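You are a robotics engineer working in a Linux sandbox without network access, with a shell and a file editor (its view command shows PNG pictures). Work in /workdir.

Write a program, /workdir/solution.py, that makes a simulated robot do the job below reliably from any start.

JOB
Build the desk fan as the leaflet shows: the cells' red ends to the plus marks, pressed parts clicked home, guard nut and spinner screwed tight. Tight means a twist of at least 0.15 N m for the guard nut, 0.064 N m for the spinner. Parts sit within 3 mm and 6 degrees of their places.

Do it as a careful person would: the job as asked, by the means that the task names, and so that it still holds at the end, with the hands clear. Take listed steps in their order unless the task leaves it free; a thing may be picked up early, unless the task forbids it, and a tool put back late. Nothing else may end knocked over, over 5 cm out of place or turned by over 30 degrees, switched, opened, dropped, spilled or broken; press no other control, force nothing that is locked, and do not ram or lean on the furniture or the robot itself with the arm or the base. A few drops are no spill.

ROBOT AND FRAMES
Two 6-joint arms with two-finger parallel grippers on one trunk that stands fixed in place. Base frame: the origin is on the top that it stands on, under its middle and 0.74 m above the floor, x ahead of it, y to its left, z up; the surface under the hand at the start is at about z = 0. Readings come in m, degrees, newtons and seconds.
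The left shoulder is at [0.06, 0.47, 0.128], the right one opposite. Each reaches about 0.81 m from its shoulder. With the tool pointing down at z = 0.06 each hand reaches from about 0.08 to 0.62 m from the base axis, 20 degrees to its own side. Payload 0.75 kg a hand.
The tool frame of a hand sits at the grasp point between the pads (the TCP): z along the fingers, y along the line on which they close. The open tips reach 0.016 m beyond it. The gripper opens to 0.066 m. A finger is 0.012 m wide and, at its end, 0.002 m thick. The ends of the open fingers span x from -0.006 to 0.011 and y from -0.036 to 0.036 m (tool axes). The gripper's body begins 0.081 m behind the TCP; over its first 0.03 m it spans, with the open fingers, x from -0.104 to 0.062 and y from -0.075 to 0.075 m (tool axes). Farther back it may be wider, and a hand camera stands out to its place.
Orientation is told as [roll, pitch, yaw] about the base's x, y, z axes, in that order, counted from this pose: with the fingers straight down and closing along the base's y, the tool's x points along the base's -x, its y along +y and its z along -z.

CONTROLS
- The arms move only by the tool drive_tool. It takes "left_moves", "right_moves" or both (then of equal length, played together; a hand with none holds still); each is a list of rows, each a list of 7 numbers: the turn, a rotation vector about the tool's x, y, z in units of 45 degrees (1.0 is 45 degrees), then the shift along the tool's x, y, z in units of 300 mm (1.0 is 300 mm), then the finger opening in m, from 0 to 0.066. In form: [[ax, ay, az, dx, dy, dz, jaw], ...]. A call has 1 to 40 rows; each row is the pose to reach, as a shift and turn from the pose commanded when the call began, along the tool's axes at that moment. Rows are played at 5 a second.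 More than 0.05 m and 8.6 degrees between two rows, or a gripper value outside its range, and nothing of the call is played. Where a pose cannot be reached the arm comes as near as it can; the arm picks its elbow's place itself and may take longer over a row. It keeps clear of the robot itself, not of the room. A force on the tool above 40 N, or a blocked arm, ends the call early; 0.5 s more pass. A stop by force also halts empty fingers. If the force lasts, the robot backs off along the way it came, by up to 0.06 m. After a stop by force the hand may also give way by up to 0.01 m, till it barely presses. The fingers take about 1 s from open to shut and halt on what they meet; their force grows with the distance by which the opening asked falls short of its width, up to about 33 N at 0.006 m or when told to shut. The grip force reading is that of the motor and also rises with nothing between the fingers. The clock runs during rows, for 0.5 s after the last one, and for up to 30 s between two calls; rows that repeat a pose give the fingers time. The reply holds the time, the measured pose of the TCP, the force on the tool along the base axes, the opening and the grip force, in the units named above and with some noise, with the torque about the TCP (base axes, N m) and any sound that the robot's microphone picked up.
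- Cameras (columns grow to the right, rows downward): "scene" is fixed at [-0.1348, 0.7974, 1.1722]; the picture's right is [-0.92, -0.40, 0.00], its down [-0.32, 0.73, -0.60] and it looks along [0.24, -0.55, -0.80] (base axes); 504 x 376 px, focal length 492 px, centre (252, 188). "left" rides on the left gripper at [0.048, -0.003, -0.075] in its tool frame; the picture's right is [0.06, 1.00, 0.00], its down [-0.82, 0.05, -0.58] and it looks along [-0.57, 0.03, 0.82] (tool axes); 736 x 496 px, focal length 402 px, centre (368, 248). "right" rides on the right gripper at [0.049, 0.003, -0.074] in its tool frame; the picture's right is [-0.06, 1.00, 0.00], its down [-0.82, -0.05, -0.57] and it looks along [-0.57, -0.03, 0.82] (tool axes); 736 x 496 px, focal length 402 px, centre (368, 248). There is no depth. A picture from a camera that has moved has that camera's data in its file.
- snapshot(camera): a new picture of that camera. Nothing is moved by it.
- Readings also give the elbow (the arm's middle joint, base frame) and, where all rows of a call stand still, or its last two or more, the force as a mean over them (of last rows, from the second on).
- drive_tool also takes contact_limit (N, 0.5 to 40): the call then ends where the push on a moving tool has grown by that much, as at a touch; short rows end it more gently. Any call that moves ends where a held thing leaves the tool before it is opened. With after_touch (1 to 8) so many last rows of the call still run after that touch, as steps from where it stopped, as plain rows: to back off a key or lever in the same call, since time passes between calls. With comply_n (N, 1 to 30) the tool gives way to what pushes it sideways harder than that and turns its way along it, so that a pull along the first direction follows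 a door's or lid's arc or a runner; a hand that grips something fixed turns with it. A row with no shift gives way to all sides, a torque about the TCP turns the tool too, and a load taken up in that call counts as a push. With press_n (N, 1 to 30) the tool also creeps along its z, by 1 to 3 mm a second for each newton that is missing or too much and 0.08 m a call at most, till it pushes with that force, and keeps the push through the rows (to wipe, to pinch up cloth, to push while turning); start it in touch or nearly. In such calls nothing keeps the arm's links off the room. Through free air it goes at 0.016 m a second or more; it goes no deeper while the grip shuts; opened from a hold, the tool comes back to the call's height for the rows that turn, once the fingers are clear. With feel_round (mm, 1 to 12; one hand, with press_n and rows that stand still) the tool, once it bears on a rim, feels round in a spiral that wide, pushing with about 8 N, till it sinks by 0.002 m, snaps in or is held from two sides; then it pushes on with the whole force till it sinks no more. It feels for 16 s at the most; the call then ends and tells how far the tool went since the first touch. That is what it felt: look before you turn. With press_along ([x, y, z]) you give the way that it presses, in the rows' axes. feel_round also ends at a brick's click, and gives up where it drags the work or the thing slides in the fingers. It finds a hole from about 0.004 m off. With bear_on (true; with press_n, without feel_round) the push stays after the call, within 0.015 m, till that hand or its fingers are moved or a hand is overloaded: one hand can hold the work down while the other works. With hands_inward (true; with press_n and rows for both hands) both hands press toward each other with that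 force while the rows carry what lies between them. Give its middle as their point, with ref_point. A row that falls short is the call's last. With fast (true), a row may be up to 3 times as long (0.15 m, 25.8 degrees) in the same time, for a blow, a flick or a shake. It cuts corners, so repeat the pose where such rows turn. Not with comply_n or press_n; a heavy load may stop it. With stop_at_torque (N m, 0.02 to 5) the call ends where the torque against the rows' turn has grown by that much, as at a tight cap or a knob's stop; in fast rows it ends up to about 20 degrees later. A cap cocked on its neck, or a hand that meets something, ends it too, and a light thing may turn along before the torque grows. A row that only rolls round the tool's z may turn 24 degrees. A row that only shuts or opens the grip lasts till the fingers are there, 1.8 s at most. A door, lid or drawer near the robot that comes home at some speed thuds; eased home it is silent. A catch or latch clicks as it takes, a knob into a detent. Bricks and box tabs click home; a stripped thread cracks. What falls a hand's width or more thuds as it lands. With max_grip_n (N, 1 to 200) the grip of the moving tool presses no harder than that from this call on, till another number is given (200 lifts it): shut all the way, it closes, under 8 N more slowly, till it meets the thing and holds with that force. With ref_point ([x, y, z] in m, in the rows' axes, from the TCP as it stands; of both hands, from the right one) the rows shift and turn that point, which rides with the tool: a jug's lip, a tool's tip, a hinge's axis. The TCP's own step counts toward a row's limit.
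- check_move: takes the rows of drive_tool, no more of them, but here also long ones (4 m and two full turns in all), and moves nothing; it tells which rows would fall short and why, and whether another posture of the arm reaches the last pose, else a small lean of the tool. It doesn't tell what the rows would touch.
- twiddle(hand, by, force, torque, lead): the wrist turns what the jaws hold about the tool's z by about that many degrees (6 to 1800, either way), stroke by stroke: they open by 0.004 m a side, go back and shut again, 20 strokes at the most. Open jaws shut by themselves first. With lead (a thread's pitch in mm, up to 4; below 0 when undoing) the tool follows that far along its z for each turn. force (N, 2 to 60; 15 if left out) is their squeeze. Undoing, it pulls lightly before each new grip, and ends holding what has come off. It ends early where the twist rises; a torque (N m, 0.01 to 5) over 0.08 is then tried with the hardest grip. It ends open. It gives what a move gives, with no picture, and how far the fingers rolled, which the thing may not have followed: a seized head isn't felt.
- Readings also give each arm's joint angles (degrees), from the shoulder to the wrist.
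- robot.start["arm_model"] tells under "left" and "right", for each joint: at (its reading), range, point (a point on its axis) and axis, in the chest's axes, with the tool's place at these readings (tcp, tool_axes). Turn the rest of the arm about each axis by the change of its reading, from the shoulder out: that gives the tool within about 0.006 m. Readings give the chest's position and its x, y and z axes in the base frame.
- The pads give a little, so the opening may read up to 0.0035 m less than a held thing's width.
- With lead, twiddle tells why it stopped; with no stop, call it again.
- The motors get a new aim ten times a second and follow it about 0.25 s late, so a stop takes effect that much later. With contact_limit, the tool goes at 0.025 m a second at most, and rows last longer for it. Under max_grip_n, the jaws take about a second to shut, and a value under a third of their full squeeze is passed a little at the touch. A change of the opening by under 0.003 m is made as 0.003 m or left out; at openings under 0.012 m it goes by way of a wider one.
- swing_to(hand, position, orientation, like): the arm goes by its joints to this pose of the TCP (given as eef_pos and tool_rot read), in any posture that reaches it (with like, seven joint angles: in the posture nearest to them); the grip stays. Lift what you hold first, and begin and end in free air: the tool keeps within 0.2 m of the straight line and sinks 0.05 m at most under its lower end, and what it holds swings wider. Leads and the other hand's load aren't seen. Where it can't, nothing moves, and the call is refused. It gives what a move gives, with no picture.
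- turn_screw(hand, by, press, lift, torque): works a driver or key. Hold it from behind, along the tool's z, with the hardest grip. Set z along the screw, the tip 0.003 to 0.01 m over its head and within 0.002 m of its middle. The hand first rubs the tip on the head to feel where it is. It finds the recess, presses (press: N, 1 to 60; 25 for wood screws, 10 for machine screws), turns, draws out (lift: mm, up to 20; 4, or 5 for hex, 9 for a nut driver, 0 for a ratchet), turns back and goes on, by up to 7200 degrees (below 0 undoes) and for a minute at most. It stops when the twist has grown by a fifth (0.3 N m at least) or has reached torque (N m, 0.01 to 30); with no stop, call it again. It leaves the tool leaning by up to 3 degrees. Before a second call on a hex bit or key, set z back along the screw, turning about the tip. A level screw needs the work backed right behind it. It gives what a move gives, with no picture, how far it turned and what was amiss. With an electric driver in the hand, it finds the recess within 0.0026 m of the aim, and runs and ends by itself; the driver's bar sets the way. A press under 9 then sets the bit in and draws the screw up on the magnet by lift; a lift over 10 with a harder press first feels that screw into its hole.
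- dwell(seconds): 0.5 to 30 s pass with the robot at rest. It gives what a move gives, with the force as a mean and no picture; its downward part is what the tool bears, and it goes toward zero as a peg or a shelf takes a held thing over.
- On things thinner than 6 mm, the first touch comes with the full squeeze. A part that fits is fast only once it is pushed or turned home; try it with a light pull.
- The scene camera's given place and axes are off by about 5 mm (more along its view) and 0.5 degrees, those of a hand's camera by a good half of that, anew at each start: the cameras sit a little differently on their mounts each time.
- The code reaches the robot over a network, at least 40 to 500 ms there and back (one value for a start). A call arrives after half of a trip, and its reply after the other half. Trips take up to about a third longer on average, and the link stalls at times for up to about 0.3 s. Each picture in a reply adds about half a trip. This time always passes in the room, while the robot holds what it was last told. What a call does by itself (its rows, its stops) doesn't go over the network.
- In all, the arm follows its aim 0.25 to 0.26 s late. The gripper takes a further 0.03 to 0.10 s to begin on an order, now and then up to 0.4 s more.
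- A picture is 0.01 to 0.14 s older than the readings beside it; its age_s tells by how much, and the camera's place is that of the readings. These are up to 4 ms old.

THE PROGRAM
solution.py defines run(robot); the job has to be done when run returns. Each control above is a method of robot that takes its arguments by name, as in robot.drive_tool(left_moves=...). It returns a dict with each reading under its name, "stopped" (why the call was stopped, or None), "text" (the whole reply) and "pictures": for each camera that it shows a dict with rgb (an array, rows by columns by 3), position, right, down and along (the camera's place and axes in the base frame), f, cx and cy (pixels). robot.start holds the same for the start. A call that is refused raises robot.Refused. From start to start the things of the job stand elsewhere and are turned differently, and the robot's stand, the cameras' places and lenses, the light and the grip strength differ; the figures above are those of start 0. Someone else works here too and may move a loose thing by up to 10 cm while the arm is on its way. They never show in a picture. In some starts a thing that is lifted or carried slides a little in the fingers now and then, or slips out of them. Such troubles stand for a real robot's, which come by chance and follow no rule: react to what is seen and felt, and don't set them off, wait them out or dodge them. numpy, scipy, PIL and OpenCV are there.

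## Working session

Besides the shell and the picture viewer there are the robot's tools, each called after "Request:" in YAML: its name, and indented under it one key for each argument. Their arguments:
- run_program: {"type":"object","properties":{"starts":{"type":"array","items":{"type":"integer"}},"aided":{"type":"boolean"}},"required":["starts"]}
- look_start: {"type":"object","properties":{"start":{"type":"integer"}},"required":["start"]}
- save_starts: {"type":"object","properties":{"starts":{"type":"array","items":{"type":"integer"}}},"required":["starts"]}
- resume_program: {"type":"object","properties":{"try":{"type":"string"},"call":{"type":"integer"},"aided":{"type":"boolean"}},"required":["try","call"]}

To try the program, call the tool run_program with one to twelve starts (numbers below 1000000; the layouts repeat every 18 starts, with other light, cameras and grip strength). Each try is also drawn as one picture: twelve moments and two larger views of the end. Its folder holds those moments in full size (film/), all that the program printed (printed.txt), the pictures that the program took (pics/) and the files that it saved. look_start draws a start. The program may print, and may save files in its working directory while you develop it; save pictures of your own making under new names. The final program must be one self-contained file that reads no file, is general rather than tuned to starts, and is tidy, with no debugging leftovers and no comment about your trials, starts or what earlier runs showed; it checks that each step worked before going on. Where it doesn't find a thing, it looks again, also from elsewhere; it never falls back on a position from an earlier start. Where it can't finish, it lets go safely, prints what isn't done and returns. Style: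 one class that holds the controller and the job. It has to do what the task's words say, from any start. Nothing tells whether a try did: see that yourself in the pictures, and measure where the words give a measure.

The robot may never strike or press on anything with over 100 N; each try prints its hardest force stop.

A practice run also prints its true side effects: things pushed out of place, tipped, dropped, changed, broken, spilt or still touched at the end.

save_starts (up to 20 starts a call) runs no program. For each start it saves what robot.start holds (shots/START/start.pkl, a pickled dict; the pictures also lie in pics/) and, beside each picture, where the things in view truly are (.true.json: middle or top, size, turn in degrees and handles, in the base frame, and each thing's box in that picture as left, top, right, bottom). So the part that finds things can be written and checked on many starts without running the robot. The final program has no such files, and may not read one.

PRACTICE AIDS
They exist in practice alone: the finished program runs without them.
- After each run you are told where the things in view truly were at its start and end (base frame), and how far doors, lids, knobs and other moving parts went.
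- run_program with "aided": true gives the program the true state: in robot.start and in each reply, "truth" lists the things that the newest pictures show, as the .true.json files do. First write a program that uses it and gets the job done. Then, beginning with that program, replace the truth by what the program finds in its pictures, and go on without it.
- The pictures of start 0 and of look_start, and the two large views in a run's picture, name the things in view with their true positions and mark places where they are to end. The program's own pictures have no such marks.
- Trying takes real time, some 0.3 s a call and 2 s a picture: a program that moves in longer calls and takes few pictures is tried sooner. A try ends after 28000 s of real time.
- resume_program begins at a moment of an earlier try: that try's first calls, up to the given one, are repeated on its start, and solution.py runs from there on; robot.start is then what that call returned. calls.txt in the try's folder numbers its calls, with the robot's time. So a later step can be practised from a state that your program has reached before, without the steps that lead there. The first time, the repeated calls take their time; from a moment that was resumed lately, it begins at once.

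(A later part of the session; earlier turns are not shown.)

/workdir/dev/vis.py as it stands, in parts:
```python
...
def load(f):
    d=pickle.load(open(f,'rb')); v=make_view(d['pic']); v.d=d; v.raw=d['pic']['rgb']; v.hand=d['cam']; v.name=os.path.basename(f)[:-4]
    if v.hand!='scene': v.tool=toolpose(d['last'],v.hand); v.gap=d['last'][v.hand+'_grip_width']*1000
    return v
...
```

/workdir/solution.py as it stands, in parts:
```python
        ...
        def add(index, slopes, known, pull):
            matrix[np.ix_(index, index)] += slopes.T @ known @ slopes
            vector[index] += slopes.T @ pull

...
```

```bash
cd /workdir; cat src/70_job.py src/80_run.py
```

```text
    # ------------------------------------------------------------ picking up and setting down

    def round_about(self, part):
        """What the hand has to keep clear of while it takes the part: not what the part lies on."""
        near = 40 if part.pose[2, 3] > 1 else 0
        fixtures = [f for f in self.fixtures if distances(f.kind.blocks, f.pose, [upright(part.pose)[:3, 3]])[0] > near]
        return fixtures + (self.standing(part) if part.seat is None else self.loose(part))

    def appraise(self, arm, part, hold, lean, things):
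        """How good a grip is, with the fingers leaning about the line on which they close. None if it is no good."""
        grasp = raised(hold.tips, 5 * abs(np.sin(np.radians(lean)))) @ rot_y(lean) @ inverse(TIPS)
        tool = part.pose @ grasp
        reach = min(slack(arm.name, tool), slack(arm.name, raised(tool, 30)))
        if reach < 0:
            return None
        gaps = np.minimum(hold.width + np.array([20, 12, 7] if part.seat is None else [part.kind.opening]), WIDEST)
        room, gap = max((min(self.clearance(tool, gap, things), (gap - hold.width) / 2), gap) for gap in gaps)
        score = min(room, 8) + min(reach, 12) / 2 - abs(lean) / 4 - abs(solve(arm.name, tool)[5]) / 100 - hold.cost
        return SimpleNamespace(score=score, easy=min(room, reach) > 3, arm=arm, width=hold.width, grasp=grasp,
                               gap=gap) if room > 1.5 else None

    def placing(self, arm, part, grip, goal):
        """Of the turns in which a part, held thus, fits a goal, the one that suits the arm best. None if none does."""
        in_fan, options = goal[2, 3] > 1, []
        things = self.fixtures + (self.loose(part) if in_fan else self.standing(part))
        gap = min(part.kind.grips[0].width + part.kind.opening, WIDEST)
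        for turn in part.kind.turns:
            tool = goal @ rot_z(turn) @ inverse(grip)
            reach = min(slack(arm.name, raised(tool, up)) for up in (0, part.kind.entry + 25))
            if reach > 0 and self.clearance(tool, gap, things) > 1:
                room = self.clearance(raised(tool, 8), gap, self.fan if in_fan else things)
                options.append((min(reach, 12) + min(room, 6) - abs(solve(arm.name, tool)[5]) / 60, turn))
        return rot_z(max(options)[1]) if options else None

    def choose(self, part, goals):
        """The best hand and grip to take the part to one of the goals, upright if that can be."""
        things, chosen = self.round_about(part), []
        for leans in LEANS:
            plans = [self.appraise(arm, part, hold, lean, things)
                     for arm in self.free_arms(part.pose[:3, 3]) for hold in part.kind.grips for lean in leans]
            for plan in sorted(filter(None, plans), key=lambda plan: -plan.score):
                if any(self.placing(plan.arm, part, inverse(plan.grasp), goal) is not None for goal in goals):
                    chosen.append(plan)
                    break
            if chosen and chosen[-1].easy:
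                break
        return max(chosen, key=lambda plan: plan.score, default=None)

    def take(self, part, goals):
        """Picks the part up so that it can be brought to one of the goals. Returns the arm, or None if no grip serves."""
        for arm in self.arms:
            if arm.part is part:
                return arm
        plan = self.choose(part, goals)
        if plan is None:
            return None
        arm, tool = plan.arm, part.pose @ plan.grasp
        arm.jaw = WIDEST
        self.travel(arm, self.lifted(arm, tool, tool[2, 3] + 60))
        stayed = self.locate(arm, part, 40)
        if stayed:
            arm.jaw = plan.gap
            over = np.clip(part.kind.height + 8 - (plan.grasp @ TIPS)[2, 3], 15, 22)
            self.glide(arm, raised(part.pose @ plan.grasp, over), speed=20)
            stayed = self.locate(arm, part)
        if not stayed:
            raise Setback(f"the {part.name} has moved")
        self.sink(arm, part.pose @ plan.grasp)
        grip = inverse(self.tool(arm)) @ part.pose
        grip[1, 3] = inverse(plan.grasp)[1, 3]
        self.set_jaw(arm, 0)
        self.play(arm, [arm.aim] * 2)
        if not max(plan.width - 4, 1) < self.gap(arm) < plan.width + 2:
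            self.set_jaw(arm, plan.gap)
            raise Setback(f"the fingers have not got hold of the {part.name}")
        arm.part, arm.grip, arm.width = part, grip, self.gap(arm)
        self.rise(arm, 35)
        self.measure_grip(self.look(arm), again=False)
        return arm

    def let_go(self, arm, part):
        self.push(arm, 0)
        arm.part = None
        self.set_jaw(arm, self.gap(arm) + part.kind.opening)
        self.rise(arm, 45)

    def set_down(self, arm, goals):
        """Stands the held part on the mat, at the first of the goals that the arm can serve."""
        part = arm.part
        turns = ((goal, self.placing(arm, part, arm.grip, goal)) for goal in goals)
        goal = next((goal @ turn for goal, turn in turns if turn is not None), None)
        if goal is None:
            raise Setback(f"there is no place to set the {part.name} down")
        self.travel(arm, raised(goal, 25) @ inverse(arm.grip))
        with suppress(Setback):
            self.measure_grip(self.look(arm))
            self.sink(arm, raised(goal, 2) @ inverse(arm.grip), within=1.0)
        self.glide(arm, raised(goal, -1.5) @ inverse(arm.grip), free=False)
        if arm.part is None:
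            raise Setback(f"the {part.name} slipped out of the fingers")
        part.pose, part.seat = upright(self.tool(arm) @ arm.grip), None
        self.let_go(arm, part)
        self.locate(arm, part, 30)

    def hinders(self, thing, site, margin=0):
        """Whether a part would lie under the foot, or too near the guards when its turn comes."""
        guard, names = imagined("back guard", site @ on_axis(0)), list(KIT)
        if norm((thing.pose - site)[:2, 3]) > thing.kind.radius + 190:
            return False
        if names.index(thing.kind.name) > names.index("back guard") and (
                apart(thing, guard) < 12 + margin
                or distances(guard.kind.blocks, guard.pose, [thing.pose[:3, 3]])[0] < 58 + margin):
            return True
        return apart(thing, imagined("foot", site)) < 22 + margin

    def free_spots(self, part):
        """Some clear places for the part, within easy reach and not far from where it is."""
        here, spots = part.pose[:2, 3], []
        others = self.standing(part) + self.fixtures
        places = [np.array([x, y]) for x in range(120, 521, 20) for y in range(-420, 421, 20)]
        for at in sorted(places, key=lambda at: norm(at - here)):
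            spot = imagined(part.name, shift(*at) @ rot_z(yaw_of(part.pose)))
            rim = carry(spot.pose, spot.kind.rim)
            if (240 < min(norm(at - shoulder[:2]) for shoulder in SHOULDERS.values()) < 500
                    and all(norm(at - other[:2, 3]) > 30 for other in spots)
                    and distances(STAND, np.eye(4), rim).min() > 75
                    and all((planes[:, :3] @ rim.T + planes[:, 3:]).max(0).min() > 40 for planes in self.walls)
                    and not self.hinders(spot, self.site, 12) and all(apart(spot, other) > 28 for other in others)):
                spots.append(spot.pose)
                if len(spots) == 10:
                    break
        return spots

    def put_aside(self, part):
        spots = self.free_spots(part)
        arm = self.take(part, spots)
        if arm is None:
            raise Setback(f"the {part.name} cannot be moved aside")
        self.set_down(arm, spots)

    # ------------------------------------------------------------ joining

    def line_up(self, arm):
        """Measures the part in the hand and the fan under it, in one picture."""
        view = self.look(arm)
        self.measure_grip(view)
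        if not self.sight_fan(view):
            self.find_fan()
            raise Setback("the fan had moved")

    def insert(self, arm, seat):
        """Lowers the held part into its seat, pushes it down there and lets go."""
        part, sort = arm.part, arm.part.kind
        turn = self.placing(arm, part, arm.grip, self.fan[0].pose @ seat)
        if turn is None:
            raise Setback(f"the {part.name} cannot reach its place as it is held")
        part.seat, clicks = seat @ turn, self.clicks

        def tool(up):
            return raised(self.place_of(part), up) @ inverse(arm.grip)

        def height():
            return self.tool(arm)[2, 3] - tool(0)[2, 3]

        self.travel(arm, tool(sort.entry + 22))
        self.line_up(arm)
        self.sink(arm, tool(sort.entry + 8), within=1.0, deep=2.0)
        self.line_up(arm)
        self.sink(arm, tool(sort.entry + 2))
        for up in range(sort.entry - 2, -1, -3):
            self.glide(arm, tool(up), free=False)
            if height() > up + 4 or self.clicks > clicks:
                break
        for force in (2, 3) if sort.name == "clip" else (4, 7, 11, 15, 19, 23, 27) if sort.clicks else (3, 3, 4):
            if self.clicks > clicks or not self.push(arm, force, tool(0)) or (force > 10 and height() > sort.stall):
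                break
        if self.clicks <= clicks and height() > sort.stall:
            self.push(arm, 0)
            self.rise(arm, sort.entry + 15)
            raise Setback(f"the {part.name} does not go in")
        part.rise = max(height(), 0) if sort.thread else 1.6 * (sort.name == "clip" and self.clicks <= clicks)
        part.pose = raised(self.place_of(part), part.rise)
        self.fan.append(part)
        self.let_go(arm, part)
        if self.clicks <= clicks:
            self.verify(arm, part)

    def verify(self, arm, part):
        """Makes sure that the part sits at its place; one that does not is no longer counted to the fan."""
        doubts = 0
        for view in chain([self.look(arm)], self.look_round(arm, carry(part.pose, part.kind.shape.middle), 200)):
            part.pose = raised(self.place_of(part), part.rise)
            found = self.sight_fan(view, part)
            if not found:
                self.find_fan()
            elif found.count > 25 and found.share > 0.5:
                miss = twist_of(inverse(raised(self.place_of(part), part.rise)) @ part.pose)
                if (norm(miss[:2]) < 2 and -4 < miss[2] < 2.2 and norm(miss[3:5]) < 3.5
                        and (part.kind.period != 180 or abs(miss[5]) < 4)):
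                    return
                doubts += 1
                if doubts == 2:
                    self.fan = [p for p in self.fan if p is not part]
                    raise Setback(f"the {part.name} sits askew")
        self.lose(part, "is not in its place")

    def twist(self, arm):
        """The torque in N m that holds the wrist back, its own friction included."""
        return -self.read_tool(arm.name)[:3, 2] @ self.reply[arm.name + "_moment"]

    def nudge(self, arm):
        self.roll(arm, 3)
        return self.twist(arm)

    def screw_grip(self, arm, part):
        """The upright tool on the part's axis, its wrist turned back for a stroke."""
        tool = raised(self.place_of(part), part.rise + part.kind.grips[0].tips[2, 3] + TIPS[2, 3]) @ DOWN
        return tool @ rot_z(STROKE[0] - solve(arm.name, tool)[5])

    def stroke(self, arm, part, friction):
        """Turns the gripped part as far as the wrist goes, and tells whether it has come tight.

        Pressing down keeps the foot from turning along."""
        needed = friction + part.kind.thread[1]
        while self.read_joints(arm)[5] < STROKE[1] - 5:
            self.push(arm, 6)
            free = self.roll(arm, STROKE[1] - self.read_joints(arm)[5], pace=8, stop_at_torque=0.04)
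            if free and self.twist(arm) < friction + 0.05:
                break
            self.push(arm, 9)
            twists = [0.0]
            while len(twists) < 9 or (twists[-1] > needed - 0.05 and self.read_joints(arm)[5] < JOINT_RANGE[1, 5]):
                twists.append(self.nudge(arm))
                if min(twists[-2:]) > needed:
                    return True
        return False

    def screw(self, part):
        """Turns a threaded part down, stroke by stroke, until it is tight on its seat."""
        arm = max(self.free_arms(part.pose[:3, 3]), key=lambda arm: slack(arm.name, self.screw_grip(arm, part)) - 5 * arm.parked)
        wide, friction = part.kind.grips[0].width + part.kind.opening - 1, None
        arm.jaw = wide
        self.travel(arm, raised(self.screw_grip(arm, part), 25))
        for _ in range(14):
            found = self.sight_fan(self.look(arm), part)
            if not found:
                self.find_fan()
                raise Setback("the fan had moved")
            if found.share > 0.6:
                part.rise = max((part.rise + part.pose[2, 3] - self.fitted("pod")[0].pose[2, 3]
                                 + self.fitted("pod")[0].seat[2, 3] - part.seat[2, 3]) / 2, 0)
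            self.sink(arm, self.screw_grip(arm, part))
            self.set_jaw(arm, 0)
            self.push(arm, 3)
            if abs(self.gap(arm) + 1.5 - part.kind.grips[0].width) > 3:
                self.set_jaw(arm, wide)
                self.verify(arm, part)
                raise Setback(f"the fingers have not got hold of the {part.name}")
            if friction is None:
                self.push(arm, 9)
                friction = min(np.median([self.nudge(arm) for _ in range(5)]), 0.15)
            tight = self.stroke(arm, part, friction)
            part.rise = max(part.rise - (self.read_joints(arm)[5] - STROKE[0]) / 360 * part.kind.thread[0], 0)
            self.push(arm, 0)
            self.set_jaw(arm, wide)
            self.glide(arm, raised(self.tool(arm), 5), free=False)
            if tight:
                break
            self.roll(arm, STROKE[0] - self.read_joints(arm)[5])
        else:
            raise Setback(f"the {part.name} does not come tight")
        part.rise = 0.0
        self.rise(arm, 40)
        self.verify(arm, part)

    def pressing_pose(self, arm, part, lean):
        """Where the tool is when its finger tips bear on the part's top, the hand leaning toward its shoulder."""
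        top = raised(self.place_of(part), part.rise + part.kind.top[1])
        facing = wrap(bearing(top[:3, 3] - SHOULDERS[arm.name]) - yaw_of(top))
        turn = 180 * (abs(facing) > 90) if part.kind.period else facing
        return top @ rot_z(turn) @ DOWN @ rot_y(-lean) @ inverse(TIPS) @ shift(-4 * (lean > 0))

    def clicks_due(self):
        return sum(part.kind.clicks for part in self.fan) - self.clicks

    def set_on(self, parts):
        """Sets a hand's finger tips on each of the parts. Returns for each the arm, its pose and a pose to retire to."""
        lean = 20 * (len(parts) - 1)

        def ease(arms):
            tools = [self.pressing_pose(arm, part, lean) for arm, part in zip(arms, parts)]
            wrists = [carry(tool, (0, 0, -130)) for tool in tools]
            return min(min(slack(arm.name, raised(tool, 25)), 10) for arm, tool in zip(arms, tools)) + norm(wrists[0] - wrists[-1]) / 5

        hands = []
        for arm, part in zip(max(permutations(self.arms, len(parts)), key=ease), parts):
            back = shift(*6 * lean * unit((SHOULDERS[arm.name] - part.pose[:3, 3]) * (1, 1, 0)))
            arm.jaw = part.kind.top[0]
            self.travel(arm, back @ raised(self.pressing_pose(arm, part, lean), 30), alone=not hands)
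            self.glide(arm, raised(self.pressing_pose(arm, part, lean), 25), speed=25)
            if not self.sight_fan(self.look(arm)):
                self.find_fan()
                raise Setback("the fan had moved")
            goal = self.pressing_pose(arm, part, lean)
            hands.append(SimpleNamespace(arm=arm, goal=goal, away=back @ raised(goal, 30)))
            if len(hands) < len(parts):
                self.glide(arm, hands[-1].away, speed=25)
        for hand in reversed(hands):
            self.glide(hand.arm, raised(hand.goal, 25), speed=25)
            self.sink(hand.arm, raised(hand.goal, 3))
        for hand in hands:
            self.glide(hand.arm, raised(hand.goal, -0.5), free=False)
        return hands

    def press(self, parts):
        """Presses on a part until nothing is left to click home.

        Of two parts, each is pressed in turn, while the other hand bears on the other part and keeps the balance."""
        hands = self.set_on(parts)
        limits = (31,) if len(hands) == 1 else (13, 13, 17, 17, 21, 21)
        for turn, most in enumerate(limits):
            due, presser = self.clicks_due(), hands[turn % len(hands)]
            for force in np.linspace(4, most, 7):
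                if 0 < due <= self.clicks_due():
                    for hand in sorted(hands, key=lambda hand: hand is presser):
                        self.push(hand.arm, force if hand is presser else max(force - 5, 3), hand.goal)
            for hand in sorted(hands, key=lambda hand: hand is not presser) * (due > 0):
                self.push(hand.arm, 3)
        for hand in hands:
            self.push(hand.arm, 0)
        for hand in hands:
            self.glide(hand.arm, raised(hand.goal, 25), speed=20)
            self.glide(hand.arm, hand.away, speed=25)
        for part in parts:
            part.rise *= bool(part.kind.thread)

    def make_fast(self):
        """Presses on the fan until every joint that clicks has been heard to, or has borne the full force.

        One clip alone is not pressed, since that would lever the pod out of the yoke."""
        clips = sorted(self.fitted("clip"), key=lambda clip: -clip.rise)
        axial = [p for p in self.fan[1:] if norm((p.seat - on_axis(0))[:2, 3]) < 1][-1:]
        newest = clips if self.fan[-1].name == "clip" else self.fan[-1:]
        for parts in (newest, axial, clips):
            if self.clicks_due() > 0 and parts:
                self.press(parts)
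        if self.clicks_due() > 0:
            for part in newest:
                self.verify(self.free_arms(part.pose[:3, 3])[0], part)
        self.clicks += self.clicks_due()

    # ------------------------------------------------------------ the steps

    def survey(self):
        """Finds the parts, the leaflet and what else is on the mat, and calibrates the arms on the way."""
        sweeps = [self.sweep(arm, DETOURS[self.sweeps % len(DETOURS)]) for arm in self.arms]
        views, self.sweeps = sweeps[0] + sweeps[1], self.sweeps + 1
        for view in sweeps[0][:2] + sweeps[1][:2]:
            self.sight_fingers(view)
        self.recalibrate(views)
        for names in (["foot"], ["back guard", "front guard", "propeller"], ["pod", "yoke", "lid", "cell", "cap"],
                      ["nut", "spinner", "knob", "clip"]):
            self.take_stock(views, self.missing(names))
        if self.missing():
            raise Setback("not found: " + ", ".join(self.missing()))
        bare, covered = np.any([read_mat(view, self.parts) for view in views], axis=0)
        self.fixtures, leaflet = find_fixtures(covered & ~bare), find_leaflet(covered & ~bare)
        if leaflet:
            self.walls = [wedge(*leaflet), np.array([[-1, 0, 0, leaflet[0] + 185]])]

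    def choose_site(self):
        """Where to build: in reach of both hands, with the guards' ears pointing ahead, and with little in the way."""
        options = []
        for x, y, yaw in product(range(220, 291, 10), range(-30, 41, 5), (180, 0)):
            site = shift(x, y) @ rot_z(yaw) @ inverse(on_axis(0))
            far = max(norm(shoulder[:2] - (x, y)) for shoulder in SHOULDERS.values())
            if far < 532:
                room = min([apart(imagined("foot", site), fixture) for fixture in self.fixtures] + [8])
                moves = sum(1 + p.kind.radius / 30 for p in self.parts if p.name != "foot" and self.hinders(p, site))
                options.append((moves - 3 * room + norm(IDEAL_AXIS - (x, y)) / 25 + (yaw == 0), site))
        return min(options, key=lambda option: option[0])[1]

    def place_foot(self):
        """Clears the site, stands the foot on it, and calibrates both arms closely there."""
        foot = next(p for p in self.parts if p.name == "foot")
        if self.site is None:
            self.site = self.choose_site()
        for part in [arm.part for arm in self.arms if arm.part and arm.part is not foot] + self.loose(foot):
            if any(arm.part is part for arm in self.arms) or self.hinders(part, self.site):
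                self.put_aside(part)
        if any(arm.part is foot for arm in self.arms) or not alike(foot, self.site, 8, 6):
            arm = self.take(foot, [self.site])
            if arm is None:
                raise Setback("the foot cannot be brought to the site")
            self.set_down(arm, [self.site])
        for arm in sorted(self.arms, key=lambda arm: arm.parked):
            finds = [self.sight(view, foot, 40) for view in self.look_round(arm, foot.pose[:3, 3], 190)]
            if sum(found.good and alike(foot, found.pose, 8, 3) for found in finds) < 2:
                self.lose(foot, "is not on the site")
            self.note(foot, finds)
        self.recalibrate()
        foot.seat = np.eye(4)
        self.fan.append(foot)

    def install(self, name, index):
        """Brings a part to its seat in the fan and makes it fast there."""
        sort = KIT[name]
        if len(self.fitted(name)) <= index:
            goal = self.fan[0].pose @ sort.seats[index]
            part = min((p for p in self.parts if p.name == name and all(p is not q for q in self.fan)),
                       key=lambda p: norm((p.pose - goal)[:2, 3]) * all(arm.part is not p for arm in self.arms))
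            arm = self.take(part, [goal])
            if arm is None:
                self.put_aside(part)
                raise Setback(f"the {name} has to be gripped anew")
            self.insert(arm, sort.seats[index])
        if sort.thread:
            self.screw(self.fan[-1])
        if name != "clip" or index == 1:
            self.make_fast()

    def recover(self, put_down):
        """Gets the hands clear after a setback, and finds what has been lost."""
        for arm in self.arms:
            if not arm.parked and self.tool(arm)[2, 3] < 210:
                if not arm.part:
                    self.set_jaw(arm, self.gap(arm) + 6)
                self.rise(arm, 30)
            if arm.part and put_down:
                self.put_aside(arm.part)
        if self.last_seen is not None and self.missing():
            self.search()

    def persist(self, label, method, *arguments):
        for attempt in range(8):
            try:
                if attempt:
                    self.recover(put_down=attempt % 3 == 2)
                getattr(self, method)(*arguments)
                return True
            except (Setback, self.robot.Refused) as trouble:
                print(f"Trouble with {label}: {trouble}.")
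        return False

    def build(self):
        while self.steps and self.persist(*self.steps[0]):
            self.steps.pop(0)
        for arm in self.arms:
            with suppress(Setback, self.robot.Refused):
                if arm.part:
                    self.put_aside(arm.part)
            with suppress(Setback, self.robot.Refused):
                self.park(arm)
        print("Not done: " + ", ".join(step[0] for step in self.steps) + "." if self.steps else "The fan is built.")


def run(robot):
    FanBuilder(robot).build()
```

```bash
cd /workdir; cat dev/devkit.py dev/build.sh dev/summ.sh dev/nv.py
```

```text
# ---- dev only
import pickle, time, sys, os, traceback
np.set_printoptions(suppress=True, linewidth=200, precision=1)
cv2.setNumThreads(1)
TRUE = {'weighted foot':'foot','long cell':'cell','battery lid':'lid','speed knob':'knob','yoke':'yoke','motor pod':'pod','back guard':'back guard','guard nut':'nut','three-blade propeller':'propeller','spinner':'spinner','front guard':'front guard','rim clip':'clip','centre cap':'cap'}
OUT = open('dev.txt', 'a')
def tp(t): return shift(t['centre'][0]*1000, t['centre'][1]*1000, 0) @ rot_z(t['yaw'])
class Spy:
    def __init__(s, robot): s._r = robot; s.start = robot.start; s.Refused = robot.Refused; s.n = 0; s.shot = None; s.log = []
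    def __getattr__(s, name):
        def f(**kw):
            s.n += 1
            try: r = getattr(s._r, name)(**kw)
            except s.Refused as e: print('   #%d %s REFUSED %s' % (s.n, name, str(e)[:200]), file=OUT, flush=True); raise
            if name == 'snapshot': s.shot = r
            else: s.log.append((s.n, name, kw, {k: v for k, v in r.items() if k not in ('pictures', 'truth', 'text')}))
            extra = {k: v for k, v in r.items() if v and not (k.startswith(('left_', 'right_', 'chest', 'stopped in')) or 'joints allow' in k or k in ('text', 'clock', 'pictures', 'truth', 'stops so far'))}
            if extra and name != 'snapshot' or 'heard' in extra: print('   #%d %s %s' % (s.n, name, str(extra)[:260]), file=OUT, flush=True)
            return r
        return f
class Dev(FanBuilder):
    def __init__(s, robot, resume=None):
        s.shots = 0; s.tag = ''; s.t0 = time.time(); s.detail = False
        if resume: s.robot = Spy(robot); s.restore('/workdir/runs/%s.pkl' % resume); s.call('dwell', seconds=0.5); s.robot.n = s.calls + 1
        else: super().__init__(Spy(robot))
    def look(s, arm):
        v = super().look(arm); s.shots += 1; v.name = '%03d_%s_%s' % (s.shots, arm.name[0], s.tag); v.truth = s.robot.shot.get('truth')
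        p = s.robot.shot['pictures'][arm.name]; v.raw = p['rgb']
        pickle.dump(dict(pic=p, arm={k: x for k, x in vars(arm).items() if k != 'part'}, held=arm.part and arm.part.name, joints=v.joints, gap=v.gap, truth=v.truth, n=s.robot.n,
                         parts=[(q.name, 'fitted' if any(q is f for f in s.fan) else 'loose', q.pose, q.seat, q.rise) for q in s.parts], fan=[q.name for q in s.fan], tools={a.name: s.tool(a) for a in s.arms}), open(v.name + '.pkl', 'wb'))
        return v
    def say(s, *a): print('[%d t%.0f r%.0f p%d]' % (s.robot.n, s.reply['clock'], time.time() - s.t0, s.shots), *[round(float(x), 2) if isinstance(x, float) else x for x in a], file=OUT, flush=True)
    def checkpoint(s, name):
        s.calls = s.robot.n; kinds = [p.kind for p in s.parts]
        for p in s.parts: p.kind = None
        pickle.dump({k: v for k, v in vars(s).items() if k not in ('robot', 'reply', 't0')}, open('cp_%s.pkl' % name, 'wb'))
        for p, k in zip(s.parts, kinds): p.kind = k
        s.say('=====', name)
    def restore(s, path):
        vars(s).update(pickle.load(open(path, 'rb')))
        for p in s.parts: p.kind = KIT[p.name]
    def persist(s, label, method, *a):
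        s.tag = ''.join(map(str, a)).replace(' ', '') or method; s.checkpoint(s.tag); ok = super().persist(label, method, *a); s.truths(); return ok
    def recover(s, put_down): s.say('RECOVER after', s.why, put_down); return super().recover(put_down)
    def true_pose(s, part):
        c = [t for t in (s.robot.shot or {}).get('truth') or [] if TRUE.get(t['name']) == part.name]
        return min(c, key=lambda t: norm((tp(t) - part.pose)[:2, 3])) if c else None
    def truths(s):
        T = (s.robot.shot or {}).get('truth') or []; f = [t for t in T if t['name'] == 'weighted foot']
        if f and s.fan:
            F = inverse(tp(f[0])); s.say('  truth foot', f[0]['centre'][:2], f[0]['yaw'], [(TRUE[t['name']], *carry(F, 1000 * np.array(t['centre'])).round().astype(int).tolist(), round(wrap(t['yaw'] - f[0]['yaw']))) for t in T if TRUE.get(t['name']) in [p.name for p in s.fan[-2:]] and t is not f[0] and norm(carry(F, 1000 * np.array(t['centre']))[:2]) < 100])
    def survey(s):
        super().survey(); s.say('walls', [int(w[0, 3]) for w in s.walls], 'fixtures', [np.r_[f.pose[:2, 3], 2 * f.kind.blocks[0, 2:4]].astype(int).tolist() for f in s.fixtures])
    def choose_site(s):
        t = super().choose_site(); s.say('site', (t @ on_axis(0))[:2, 3], yaw_of(t), [p.name for p in s.parts if p.name != 'foot' and s.hinders(p, t)]); return t
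    def recalibrate(s, views=()):
        super().recalibrate(views)
        if not views: s.say('calib', *[a.offsets for a in s.arms], max(x.misfit for x in s.sightings))
    def take_stock(s, views, names):
        n = len(s.parts); super().take_stock(views, names)
        if s.site is not None: s.say('stock', names, [(p.name, p.pose[:3, 3].round()) for p in s.parts[n:]])
    def choose(s, part, goals):
        p = super().choose(part, goals)
        s.say('choose', part.name, part.pose[:3, 3], *(['NONE'] if p is None else [p.arm.name, 'lean %.0f gap %.0f score %.1f' % (180 - tilt_of(p.grasp), p.gap, p.score), 'q', solve(p.arm.name, part.pose @ p.grasp).round()])); return p
    def sight(s, view, thing, reach=0):
        f = super().sight(view, thing, reach)
        if s.site is not None and hasattr(thing, 'name'): s.say('  sight', thing.name, '%.2f %.2f %d' % (f.share, f.outline, f.count), '' if f.good else 'BAD', twist_of(inverse(thing.pose) @ f.pose)[[0, 1, 5]])
        return f
    def measure_grip(s, view, again=True):
        g = view.arm.grip; f = super().measure_grip(view, again)
        s.say('  held %.2f %d' % (f.share, f.count), twist_of(inverse(TIPS) @ view.arm.grip @ inverse(g) @ TIPS), 'gap', view.gap); return f
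    def sight_fan(s, view, doubtful=None):
        global fit
        old = s.fan[0].pose; keep = fit; got = []
        def spy(*a, **k): got.append(keep(*a, **k)); return got[-1]
        fit = spy
        try: r = super().sight_fan(view, doubtful)
        finally: fit = keep
        names = [p.name for p in s.fan] + ['?']
        s.say('  fan', '' if r else 'NOMATCH', ' '.join('%s %.2f/%d' % (n[:5], f.share, f.count) for n, f in zip(names, got[0]) if f.count > 15), twist_of(inverse(old) @ s.fan[0].pose)[[0, 1, 2, 5]],
              *(['miss', doubtful.name, twist_of(inverse(raised(s.place_of(doubtful), doubtful.rise)) @ doubtful.pose), 'rise', float(doubtful.rise)] if doubtful is not None else []))
        return r
    def offs(s, arm):
        if arm.part and arm.part.seat is not None:
            return (s.tool(arm) @ arm.grip - s.place_of(arm.part))[:3, 3]
    def sink(s, arm, goal, **k):
        n = s.robot.n; super().sink(arm, goal, **k)
        if s.robot.n - n > 9: s.say('  sink', s.robot.n - n, (s.tool(arm) - goal)[:3, 3])
    def glide(s, arm, goal, speed=12, rest=2, free=True):
        r = super().glide(arm, goal, speed, rest, free)
        if not free and s.offs(arm) is not None: s.trail = getattr(s, 'trail', []) + ['%.1f(%.1f)' % (s.offs(arm)[2], norm(s.offs(arm)[:2]))]
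        return r
    def push(s, arm, force, over=None):
        r = super().push(arm, force, over)
        if over is not None:
            s.say('  push', arm.name[0], force, (s.tool(arm) - over)[:3, 3], 'F', np.round(s.reply[arm.name + '_ft_force']), ' '.join(getattr(s, 'trail', []))); s.trail = []
        return r
    def twist(s, arm):
        m = super().twist(arm); key = s.robot.n
        if getattr(s, 'twisted', None) != key: s.twisted = key; s.twists = getattr(s, 'twists', []) + ['%.0f:%.2f' % (s.read_joints(arm)[5], m)]
        return m
    def stroke(s, arm, part, friction):
        z = s.tool(arm)[:3, 3]; r = super().stroke(arm, part, friction); s.say('  stroke', r, float(friction), ' '.join(s.twists), s.tool(arm)[:3, 3] - z); s.twists = []; return r
    def press(s, parts): s.say('press', [p.name for p in parts], s.clicks_due()); super().press(parts); s.say('pressed', s.clicks_due())
_init = Setback.__init__
def _note(e, *a): _init(e, *a); Dev.why = a[0]; print('   SETBACK', a[0], file=OUT, flush=True)
Setback.__init__ = _note; Dev.why = ''
def run(robot):
    s = Dev(robot, RESUME)
    try: s.build()
    except Exception: traceback.print_exc(file=OUT); OUT.flush(); raise
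    finally: s.say('END', s.steps[:1], 'cpu', time.process_time()); pickle.dump(s.robot.log, open('log.pkl', 'wb'))
#!/bin/bash
# usage: build.sh            -> final program
#        build.sh dev [RUN/cp_name]  -> logging build (resuming from a checkpoint if given)
cd /workdir
if [ -n "$1" ]; then (cat src/[1-7]*.py dev/devkit.py; echo "RESUME = '$2'"; [ -n "$3" ] && cat dev/$3) > solution.py; else cat src/[1-8]*.py > solution.py; fi
python -m py_compile solution.py && wc -l solution.py
#!/bin/bash
# summ.sh RUN : short account of each start of a run
cd /workdir/runs
for d in $1*; do echo "== $d"; grep -E "SETBACK|Traceback|Error|END|REFUSED|pop|thud|crack|site |stopped|stock" $d/dev.txt | cut -c1-${2:-150} | head -${3:-25}; done
from pfit import *
TRUE = {'weighted foot':'foot','long cell':'cell','battery lid':'lid','speed knob':'knob','yoke':'yoke','motor pod':'pod','back guard':'back guard','guard nut':'nut','three-blade propeller':'propeller','spinner':'spinner','front guard':'front guard','rim clip':'clip','centre cap':'cap'}
def nload(f, arms=None):
    d=pickle.load(open(f,'rb')); v=make_view(d['pic']); v.d=d; v.raw=d['pic']['rgb']; v.name=os.path.basename(f)[:-4]
    v.arm=arms[d['arm']['name']] if arms else SimpleNamespace(**d['arm']); v.joints=d['joints']; v.gap=d['gap']; return reorient(v)
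def reorient(v):
    a=v.arm; v.tool,v.read=forward(a.name,v.joints+a.offsets[:6]),camera_of(a,v.joints); v.pose=v.read.copy(); v.mask=finger_mask(v,v.tool,v.gap); v.sigmas=2*SIGHT_SIGMAS
    return v
def files(run,pat='*'): return sorted(glob.glob(f'/workdir/runs/{run}*/[0-9][0-9][0-9]_{pat}.pkl'))
def nearest(v,name):
    return min([p for p in v.d['parts'] if p[0]==name],key=lambda p:norm(project(v,p[2][:3,3])-(368,170)))[2]
_bal={}
def bload(f, arms=None):
    """with white balance from the run's first picture of that hand"""
    v=nload(f,arms); key=(os.path.dirname(f),v.arm.name)
    if key not in _bal:
        if 'balance' in v.d['arm']: _bal[key]=v.d['arm']['balance']
        else: w=nload(sorted(glob.glob(key[0]+'/[0-9][0-9][0-9]_%s_*.pkl'%v.arm.name[0]))[0]); _bal[key]=white_balance(w,w.tool,w.gap)
    v.image=make_view(v.d['pic'],_bal[key]).image; return v
def L(run,n,arms=None): return bload(glob.glob(f'/workdir/runs/{run}/{n:03d}_*.pkl')[0],arms)
class U(pickle.Unpickler):
    def find_class(s,m,n):
        try: return super().find_class(m,n)
        except Exception: return SimpleNamespace
def cp(run,name): return U(open(f'/workdir/runs/{run}/cp_{name}.pkl','rb')).load()
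```

```bash
cd /workdir; python - <<'E'
import pickle
c=pickle.load(open('runs/025_start2/checks.pkl','rb'))
print(type(c),len(c))
seen=set()
for x in c:
    s=str(x)
    k=s.count('body')>0, 'posture' in s
    if k not in seen:
        seen.add(k); print(s[:1200]); print()
E
tail -30 solution.py; cat dev/t40.py
```

```text
<class 'list'> 420
(array([[ 9.66380702e-01,  2.57115420e-01,  0.00000000e+00,
         1.62530135e+02],
       [ 2.57115420e-01, -9.66380702e-01,  0.00000000e+00,
         5.98121201e+02],
       [ 0.00000000e+00,  0.00000000e+00, -1.00000000e+00,
         2.20000000e+01],
       [ 0.00000000e+00,  0.00000000e+00,  0.00000000e+00,
         1.00000000e+00]]), 0.03, array([  51.33114686,  -21.11743357,  154.87910113,    0.        ,
         46.23833244, -143.56782308]), 'left hand would fall short: row 2, 3 (row 2: joint 6 at its end (1 is at the shoulder); short by 0.018 m and 36.0 degrees; no clear posture reaches the last pose from here; it does with the tool turned by [-14.0, -4.0, 0.0] degrees about the base axes)')

(array([[-6.87584141e-01, -7.15911307e-01, -1.21239636e-01,
         1.91966375e+02],
       [-7.05035006e-01,  6.98191234e-01, -1.24316694e-01,
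         5.45724603e+02],
       [ 1.73648178e-01,  0.00000000e+00, -9.84807753e-01,
         2.40000000e+01],
       [ 0.00000000e+00,  0.00000000e+00,  0.00000000e+00,
         1.00000000e+00]]), 0.03, array([ 32.7754888 , -16.20387208, 151.14907344,  -2.72682988,
        54.83626017, -11.18108162]), 'every row is in reach')

(array([[-6.85948720e-01,  6.10436296e-01, -3.96032678e-01,
         1.54474713e+02],
       [ 5.28653340e-01,  7.92065356e-01,  3.05218148e-01,
         4.98640215e+02],
       [ 5.00000000e-01,  0.00000000e+00, -8.66025404e-01,
         4.50000000e+01],
       [ 0.00000000e+00,  0.00000000e+00,  0.00000000e+00,
         1.00000000e+00]]), 0.03, array([-10.5533202 , -17.54667522, 153.04130463,  13.82447387,
        72.20950834,  19.57217556]), "left hand would fall short: row 3 (row 3: the arm would meet the robot's body; short by 0.065 m and 13.0 degrees; no clear posture reaches the last pose from here)")

        return m
    def stroke(s, arm, part, friction):
        z = s.tool(arm)[:3, 3]; r = super().stroke(arm, part, friction); s.say('  stroke', r, float(friction), ' '.join(s.twists), s.tool(arm)[:3, 3] - z); s.twists = []; return r
    def press(s, parts): s.say('press', [p.name for p in parts], s.clicks_due()); super().press(parts); s.say('pressed', s.clicks_due())
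_init = Setback.__init__
def _note(e, *a): _init(e, *a); Dev.why = a[0]; print('   SETBACK', a[0], file=OUT, flush=True)
Setback.__init__ = _note; Dev.why = ''
def run(robot):
    s = Dev(robot, RESUME)
    try: s.build()
    except Exception: traceback.print_exc(file=OUT); OUT.flush(); raise
    finally: s.say('END', s.steps[:1], 'cpu', time.process_time()); pickle.dump(s.robot.log, open('log.pkl', 'wb'))
RESUME = ''
def run(robot):
    s = Dev(robot); arm = s.arms[0]; rng = np.random.default_rng(1); out = []
    s.take_command(arm); s.travel(arm, shift(280, 437, 120) @ DOWN, alone=False)
    while len(out) < 420:
        r, a = rng.uniform(95, 230), rng.uniform(-115, 60)
        lean = rng.choice([0, 0, 10, -10, 20, -20, 30, -30])
        tool = shift(60, 470) @ rot_z(a) @ shift(r, 0, rng.choice([22, 24, 30, 45, 60, 85])) @ rot_z(rng.uniform(-160, 160)) @ DOWN @ rot_y(lean)
        q = solve('left', tool)
        if min((q - JOINT_RANGE[0]).min(), (JOINT_RANGE[1] - q).min()) < 0: continue
        way = forward('left', np.r_[q[0], s.read_joints(arm)[1:5], q[5]])
        half = forward('left', (solve('left', way) + s.read_joints(arm)) / 2)
        jaw = float(rng.choice([0.03, 0.066]))
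        rows = [np.r_[m[3:] / 45, m[:3] / 300, jaw].tolist() for m in (twist_of(inverse(arm.aim) @ t) for t in (half, way, tool))]
        try: reply = robot.check_move(left_moves=rows)
        except robot.Refused as e: reply = dict(text='REFUSED ' + str(e))
        out.append((tool, jaw, q, reply['text']))
    pickle.dump(out, open('checks.pkl', 'wb'))
from nv import *
log=pickle.load(open(f'/workdir/runs/{sys.argv[1]}/log.pkl','rb')); h=sys.argv[2]; a,b=int(sys.argv[3]),int(sys.argv[4])
prev=None
for n,name,kw,r in log:
    if a<=n<=b and name=='drive_tool':
        t=toolpose(r,h); q=solve(h,t); rows=np.array(kw[h+'_moves']); 
        print(n,len(rows),'tip',(t@TIPS)[:3,3],'dq',None if prev is None else q-prev,'F',r[h+'_ft_force']); prev=q
```

```bash
cd /workdir; grep -E "choose|SETBACK|body" runs/024_start221/dev.txt | cut -c1-220 | head -24; grep -h -o -E "cell [01]\.[0-9]+/[0-9]+" runs/024_start2{19,20,24}/dev.txt | tr '\n' ' ' | cut -c1-900; echo; grep -h "miss cell" runs/024_*/dev.txt | cut -c1-200 | head -20
```

```text
[28 t56 r223 p12] choose yoke [323.5  71.9   0. ] left lean 0 gap 42 score 13.4 q [-56.  31.  83.   0.  66. -60.]
[55 t126 r264 p17] choose foot [157.5  71.4   0. ] left lean 0 gap 44 score 13.2 q [-75.  14. 110.   0.  56. -81.]
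[97 t213 r331 p30] choose cell [187.9 233.9   0. ] left lean 0 gap 38 score 13.4 q [-62.  -2. 135.   0.  47.  59.]
[125 t258 r369 p35] choose cell [221.1 497.8   0. ] left lean 0 gap 38 score 13.4 q [ 11. -21. 155.   0.  47. -61.]
   #129 drive_tool {'left hand out of reach, approached as far as the arm can': "row 2 (row 2: the arm would meet the robot's body; short by 0.01 m and 0.0 degrees)"}
   SETBACK the left arm was held up on its way
[132 t274 r378 p36] choose cell [218.4 499.    0. ] left lean 0 gap 38 score 13.4 q [ 11. -22. 155.   0.  47. -61.]
   #135 drive_tool {'left hand out of reach, approached as far as the arm can': "row 1 (row 1: the arm would meet the robot's body; short by 0.019 m and 1.0 degrees)"}
   SETBACK the left arm was held up on its way
[138 t282 r384 p37] choose cell [218.6 498.7   0. ] left lean 0 gap 38 score 13.4 q [ 11. -22. 155.   0.  47. -61.]
   #141 drive_tool {'left hand out of reach, approached as far as the arm can': "row 1 (row 1: the arm would meet the robot's body; short by 0.004 m and 1.0 degrees)"}
   SETBACK the left arm was held up on its way
[144 t291 r390 p38] choose cell [218.5 498.9   0. ] left lean 0 gap 38 score 13.4 q [ 11. -22. 155.   0.  47. -61.]
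   #147 drive_tool {'left hand out of reach, approached as far as the arm can': "row 1 (row 1: the arm would meet the robot's body; short by 0.005 m and 1.0 degrees)"}
   SETBACK the left arm was held up on its way
[150 t299 r396 p39] choose cell [218.7 499.    0. ] left lean 0 gap 38 score 13.4 q [ 11. -22. 155.   0.  47. -61.]
   #153 drive_tool {'left hand out of reach, approached as far as the arm can': "row 1 (row 1: the arm would meet the robot's body; short by 0.019 m and 1.0 degrees)"}
   SETBACK the left arm was held up on its way
[156 t307 r402 p40] choose cell [218.6 498.8   0. ] left lean 0 gap 38 score 13.4 q [ 11. -22. 155.   0.  47. -61.]
   #159 drive_tool {'left hand out of reach, approached as far as the arm can': "row 1 (row 1: the arm would meet the robot's body; short by 0.005 m and 1.0 degrees)"}
   SETBACK the left arm was held up on its way
[162 t315 r408 p41] choose cell [218.5 498.8   0. ] left lean 0 gap 38 score 13.4 q [ 11. -22. 155.   0.  47. -61.]
   #165 drive_tool {'left hand out of reach, approached as far as the arm can': "row 1 (row 1: the arm would meet the robot's body; short by 0.02 m and 1.0 degrees)"}
   SETBACK the left arm was held up on its way
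cell 0.61/206 cell 0.55/192 cell 0.54/184 cell 0.51/173 cell 0.79/196 cell 0.87/198 cell 0.84/250 cell 0.86/196 cell 0.80/250 cell 0.35/193 cell 0.77/196 cell 0.51/174 cell 0.93/86 cell 0.93/101 cell 0.82/144 cell 0.66/204 cell 0.85/248 cell 0.59/198 cell 0.75/248 cell 0.63/172 cell 0.75/177 cell 0.69/158 cell 0.74/184 cell 0.58/200 cell 0.85/248 cell 0.54/247 cell 0.67/193 cell 0.07/188 cell 0.70/187 cell 0.36/175 cell 0.86/248 cell 0.53/248 cell 0.84/252 cell 0.52/248 cell 0.76/243 cell 0.65/186 cell 0.69/164 cell 0.94/96 

[171 t326 r432 p41]   fan  foot 0.96/350 cell 0.79/196 cell 0.87/198 [-0.4  0.   0.6 -0.4] miss cell [-0.9 -0.4  0.2 -0.2  6.2  1.1] rise 0.0
[173 t330 r435 p42]   fan  foot 0.94/350 cell 0.84/250 cell 0.86/196 [-0.3  0.1  0.6  0.2] miss cell [-0.7  2.1  0.9 -0.5  5.8 -1. ] rise 0.0
[177 t336 r440 p43]   fan  foot 0.94/350 cell 0.80/250 ? 0.92/198 [ 0.4 -0.2 -0.5 -0.4] miss cell [-1.7 -0.7  1.8 -2.4  9.2  1.3] rise 0.0
[179 t338 r442 p44]   fan  foot 0.97/350 cell 0.35/193 ? 0.90/245 [-0.2 -0.1 -0.4  0.3] miss cell [-3.6 -0.6  1.2  0.4 12.6  0.3] rise 0.0
[179 t358 r453 p41]   fan  foot 0.93/350 cell 0.82/144 cell 0.66/204 [-0.4  0.3  0.4  0.1] miss cell [-3.3 -0.8  2.3 -0.2  1.3  0.9] rise 0.0
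[181 t362 r457 p42]   fan  foot 0.93/350 cell 0.85/248 cell 0.59/198 [-0.6  0.1  0.3 -0.2] miss cell [ 1.3  2.  -0.1 -0.1  3.6 -4.3] rise 0.0
[185 t369 r462 p43]   fan  foot 0.90/350 cell 0.75/248 ? 0.66/182 [-0.1 -0.4 -0.9 -0.2] miss cell [ 0.7 -0.9 -0.6  0.1  4.8  0.3] rise 0.0
[187 t371 r465 p44]   fan  foot 0.91/350 cell 0.63/172 ? 0.54/248 [ 0.1  0.   0.1 -0.1] miss cell [ 1.8 -0.9  0.8  0.1  4.2  0.3] rise 0.0
[225 t426 r520 p48]   fan  foot 0.88/350 cell 0.74/184 cell 0.58/200 [-0.7  0.7  0.1  0. ] miss cell [-0.5 -2.6  0.6  0.3  4.7 -0.1] rise 0.0
[227 t430 r524 p49]   fan  foot 0.92/350 cell 0.85/248 cell 0.54/247 [-0.1  0.1  0.5 -0. ] miss cell [ 0.6  0.3 -0.4 -0.1  2.1 -6. ] rise 0.0
[255 t472 r555 p51]   fan  foot 0.90/350 cell 0.70/187 cell 0.36/175 [-0.3  0.3 -0.2 -0. ] miss cell [ 1.4 -5.4 -0.5  1.1 -0.4  1.2] rise 0.0
[257 t476 r557 p52]   fan  foot 0.94/350 cell 0.86/248 cell 0.53/248 [0.2 0.1 0.9 0.1] miss cell [ 0.4 -3.1  0.8  0.6  2.7 -5.2] rise 0.0
[259 t481 r560 p53]   fan  foot 0.91/350 cell 0.84/252 cell 0.52/248 [-0.7 -0.6 -0.4  0.1] miss cell [ 0.9 -4.8 -0.3  0.4  3.3 -1.4] rise 0.0
[263 t486 r563 p54]   fan  foot 0.91/350 cell 0.76/243 ? 0.50/250 [ 0.4  0.4 -0.1 -0.2] miss cell [ 0.9 -5.2  1.5  0.6  1.9  0.5] rise 0.0
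[265 t489 r565 p55]   fan  foot 0.89/350 cell 0.65/186 ? 0.57/200 [ 0.2 -0.2 -0.2  0. ] miss cell [ 0.3 -5.4  1.2  0.7  5.6  0.1] rise 0.0
```

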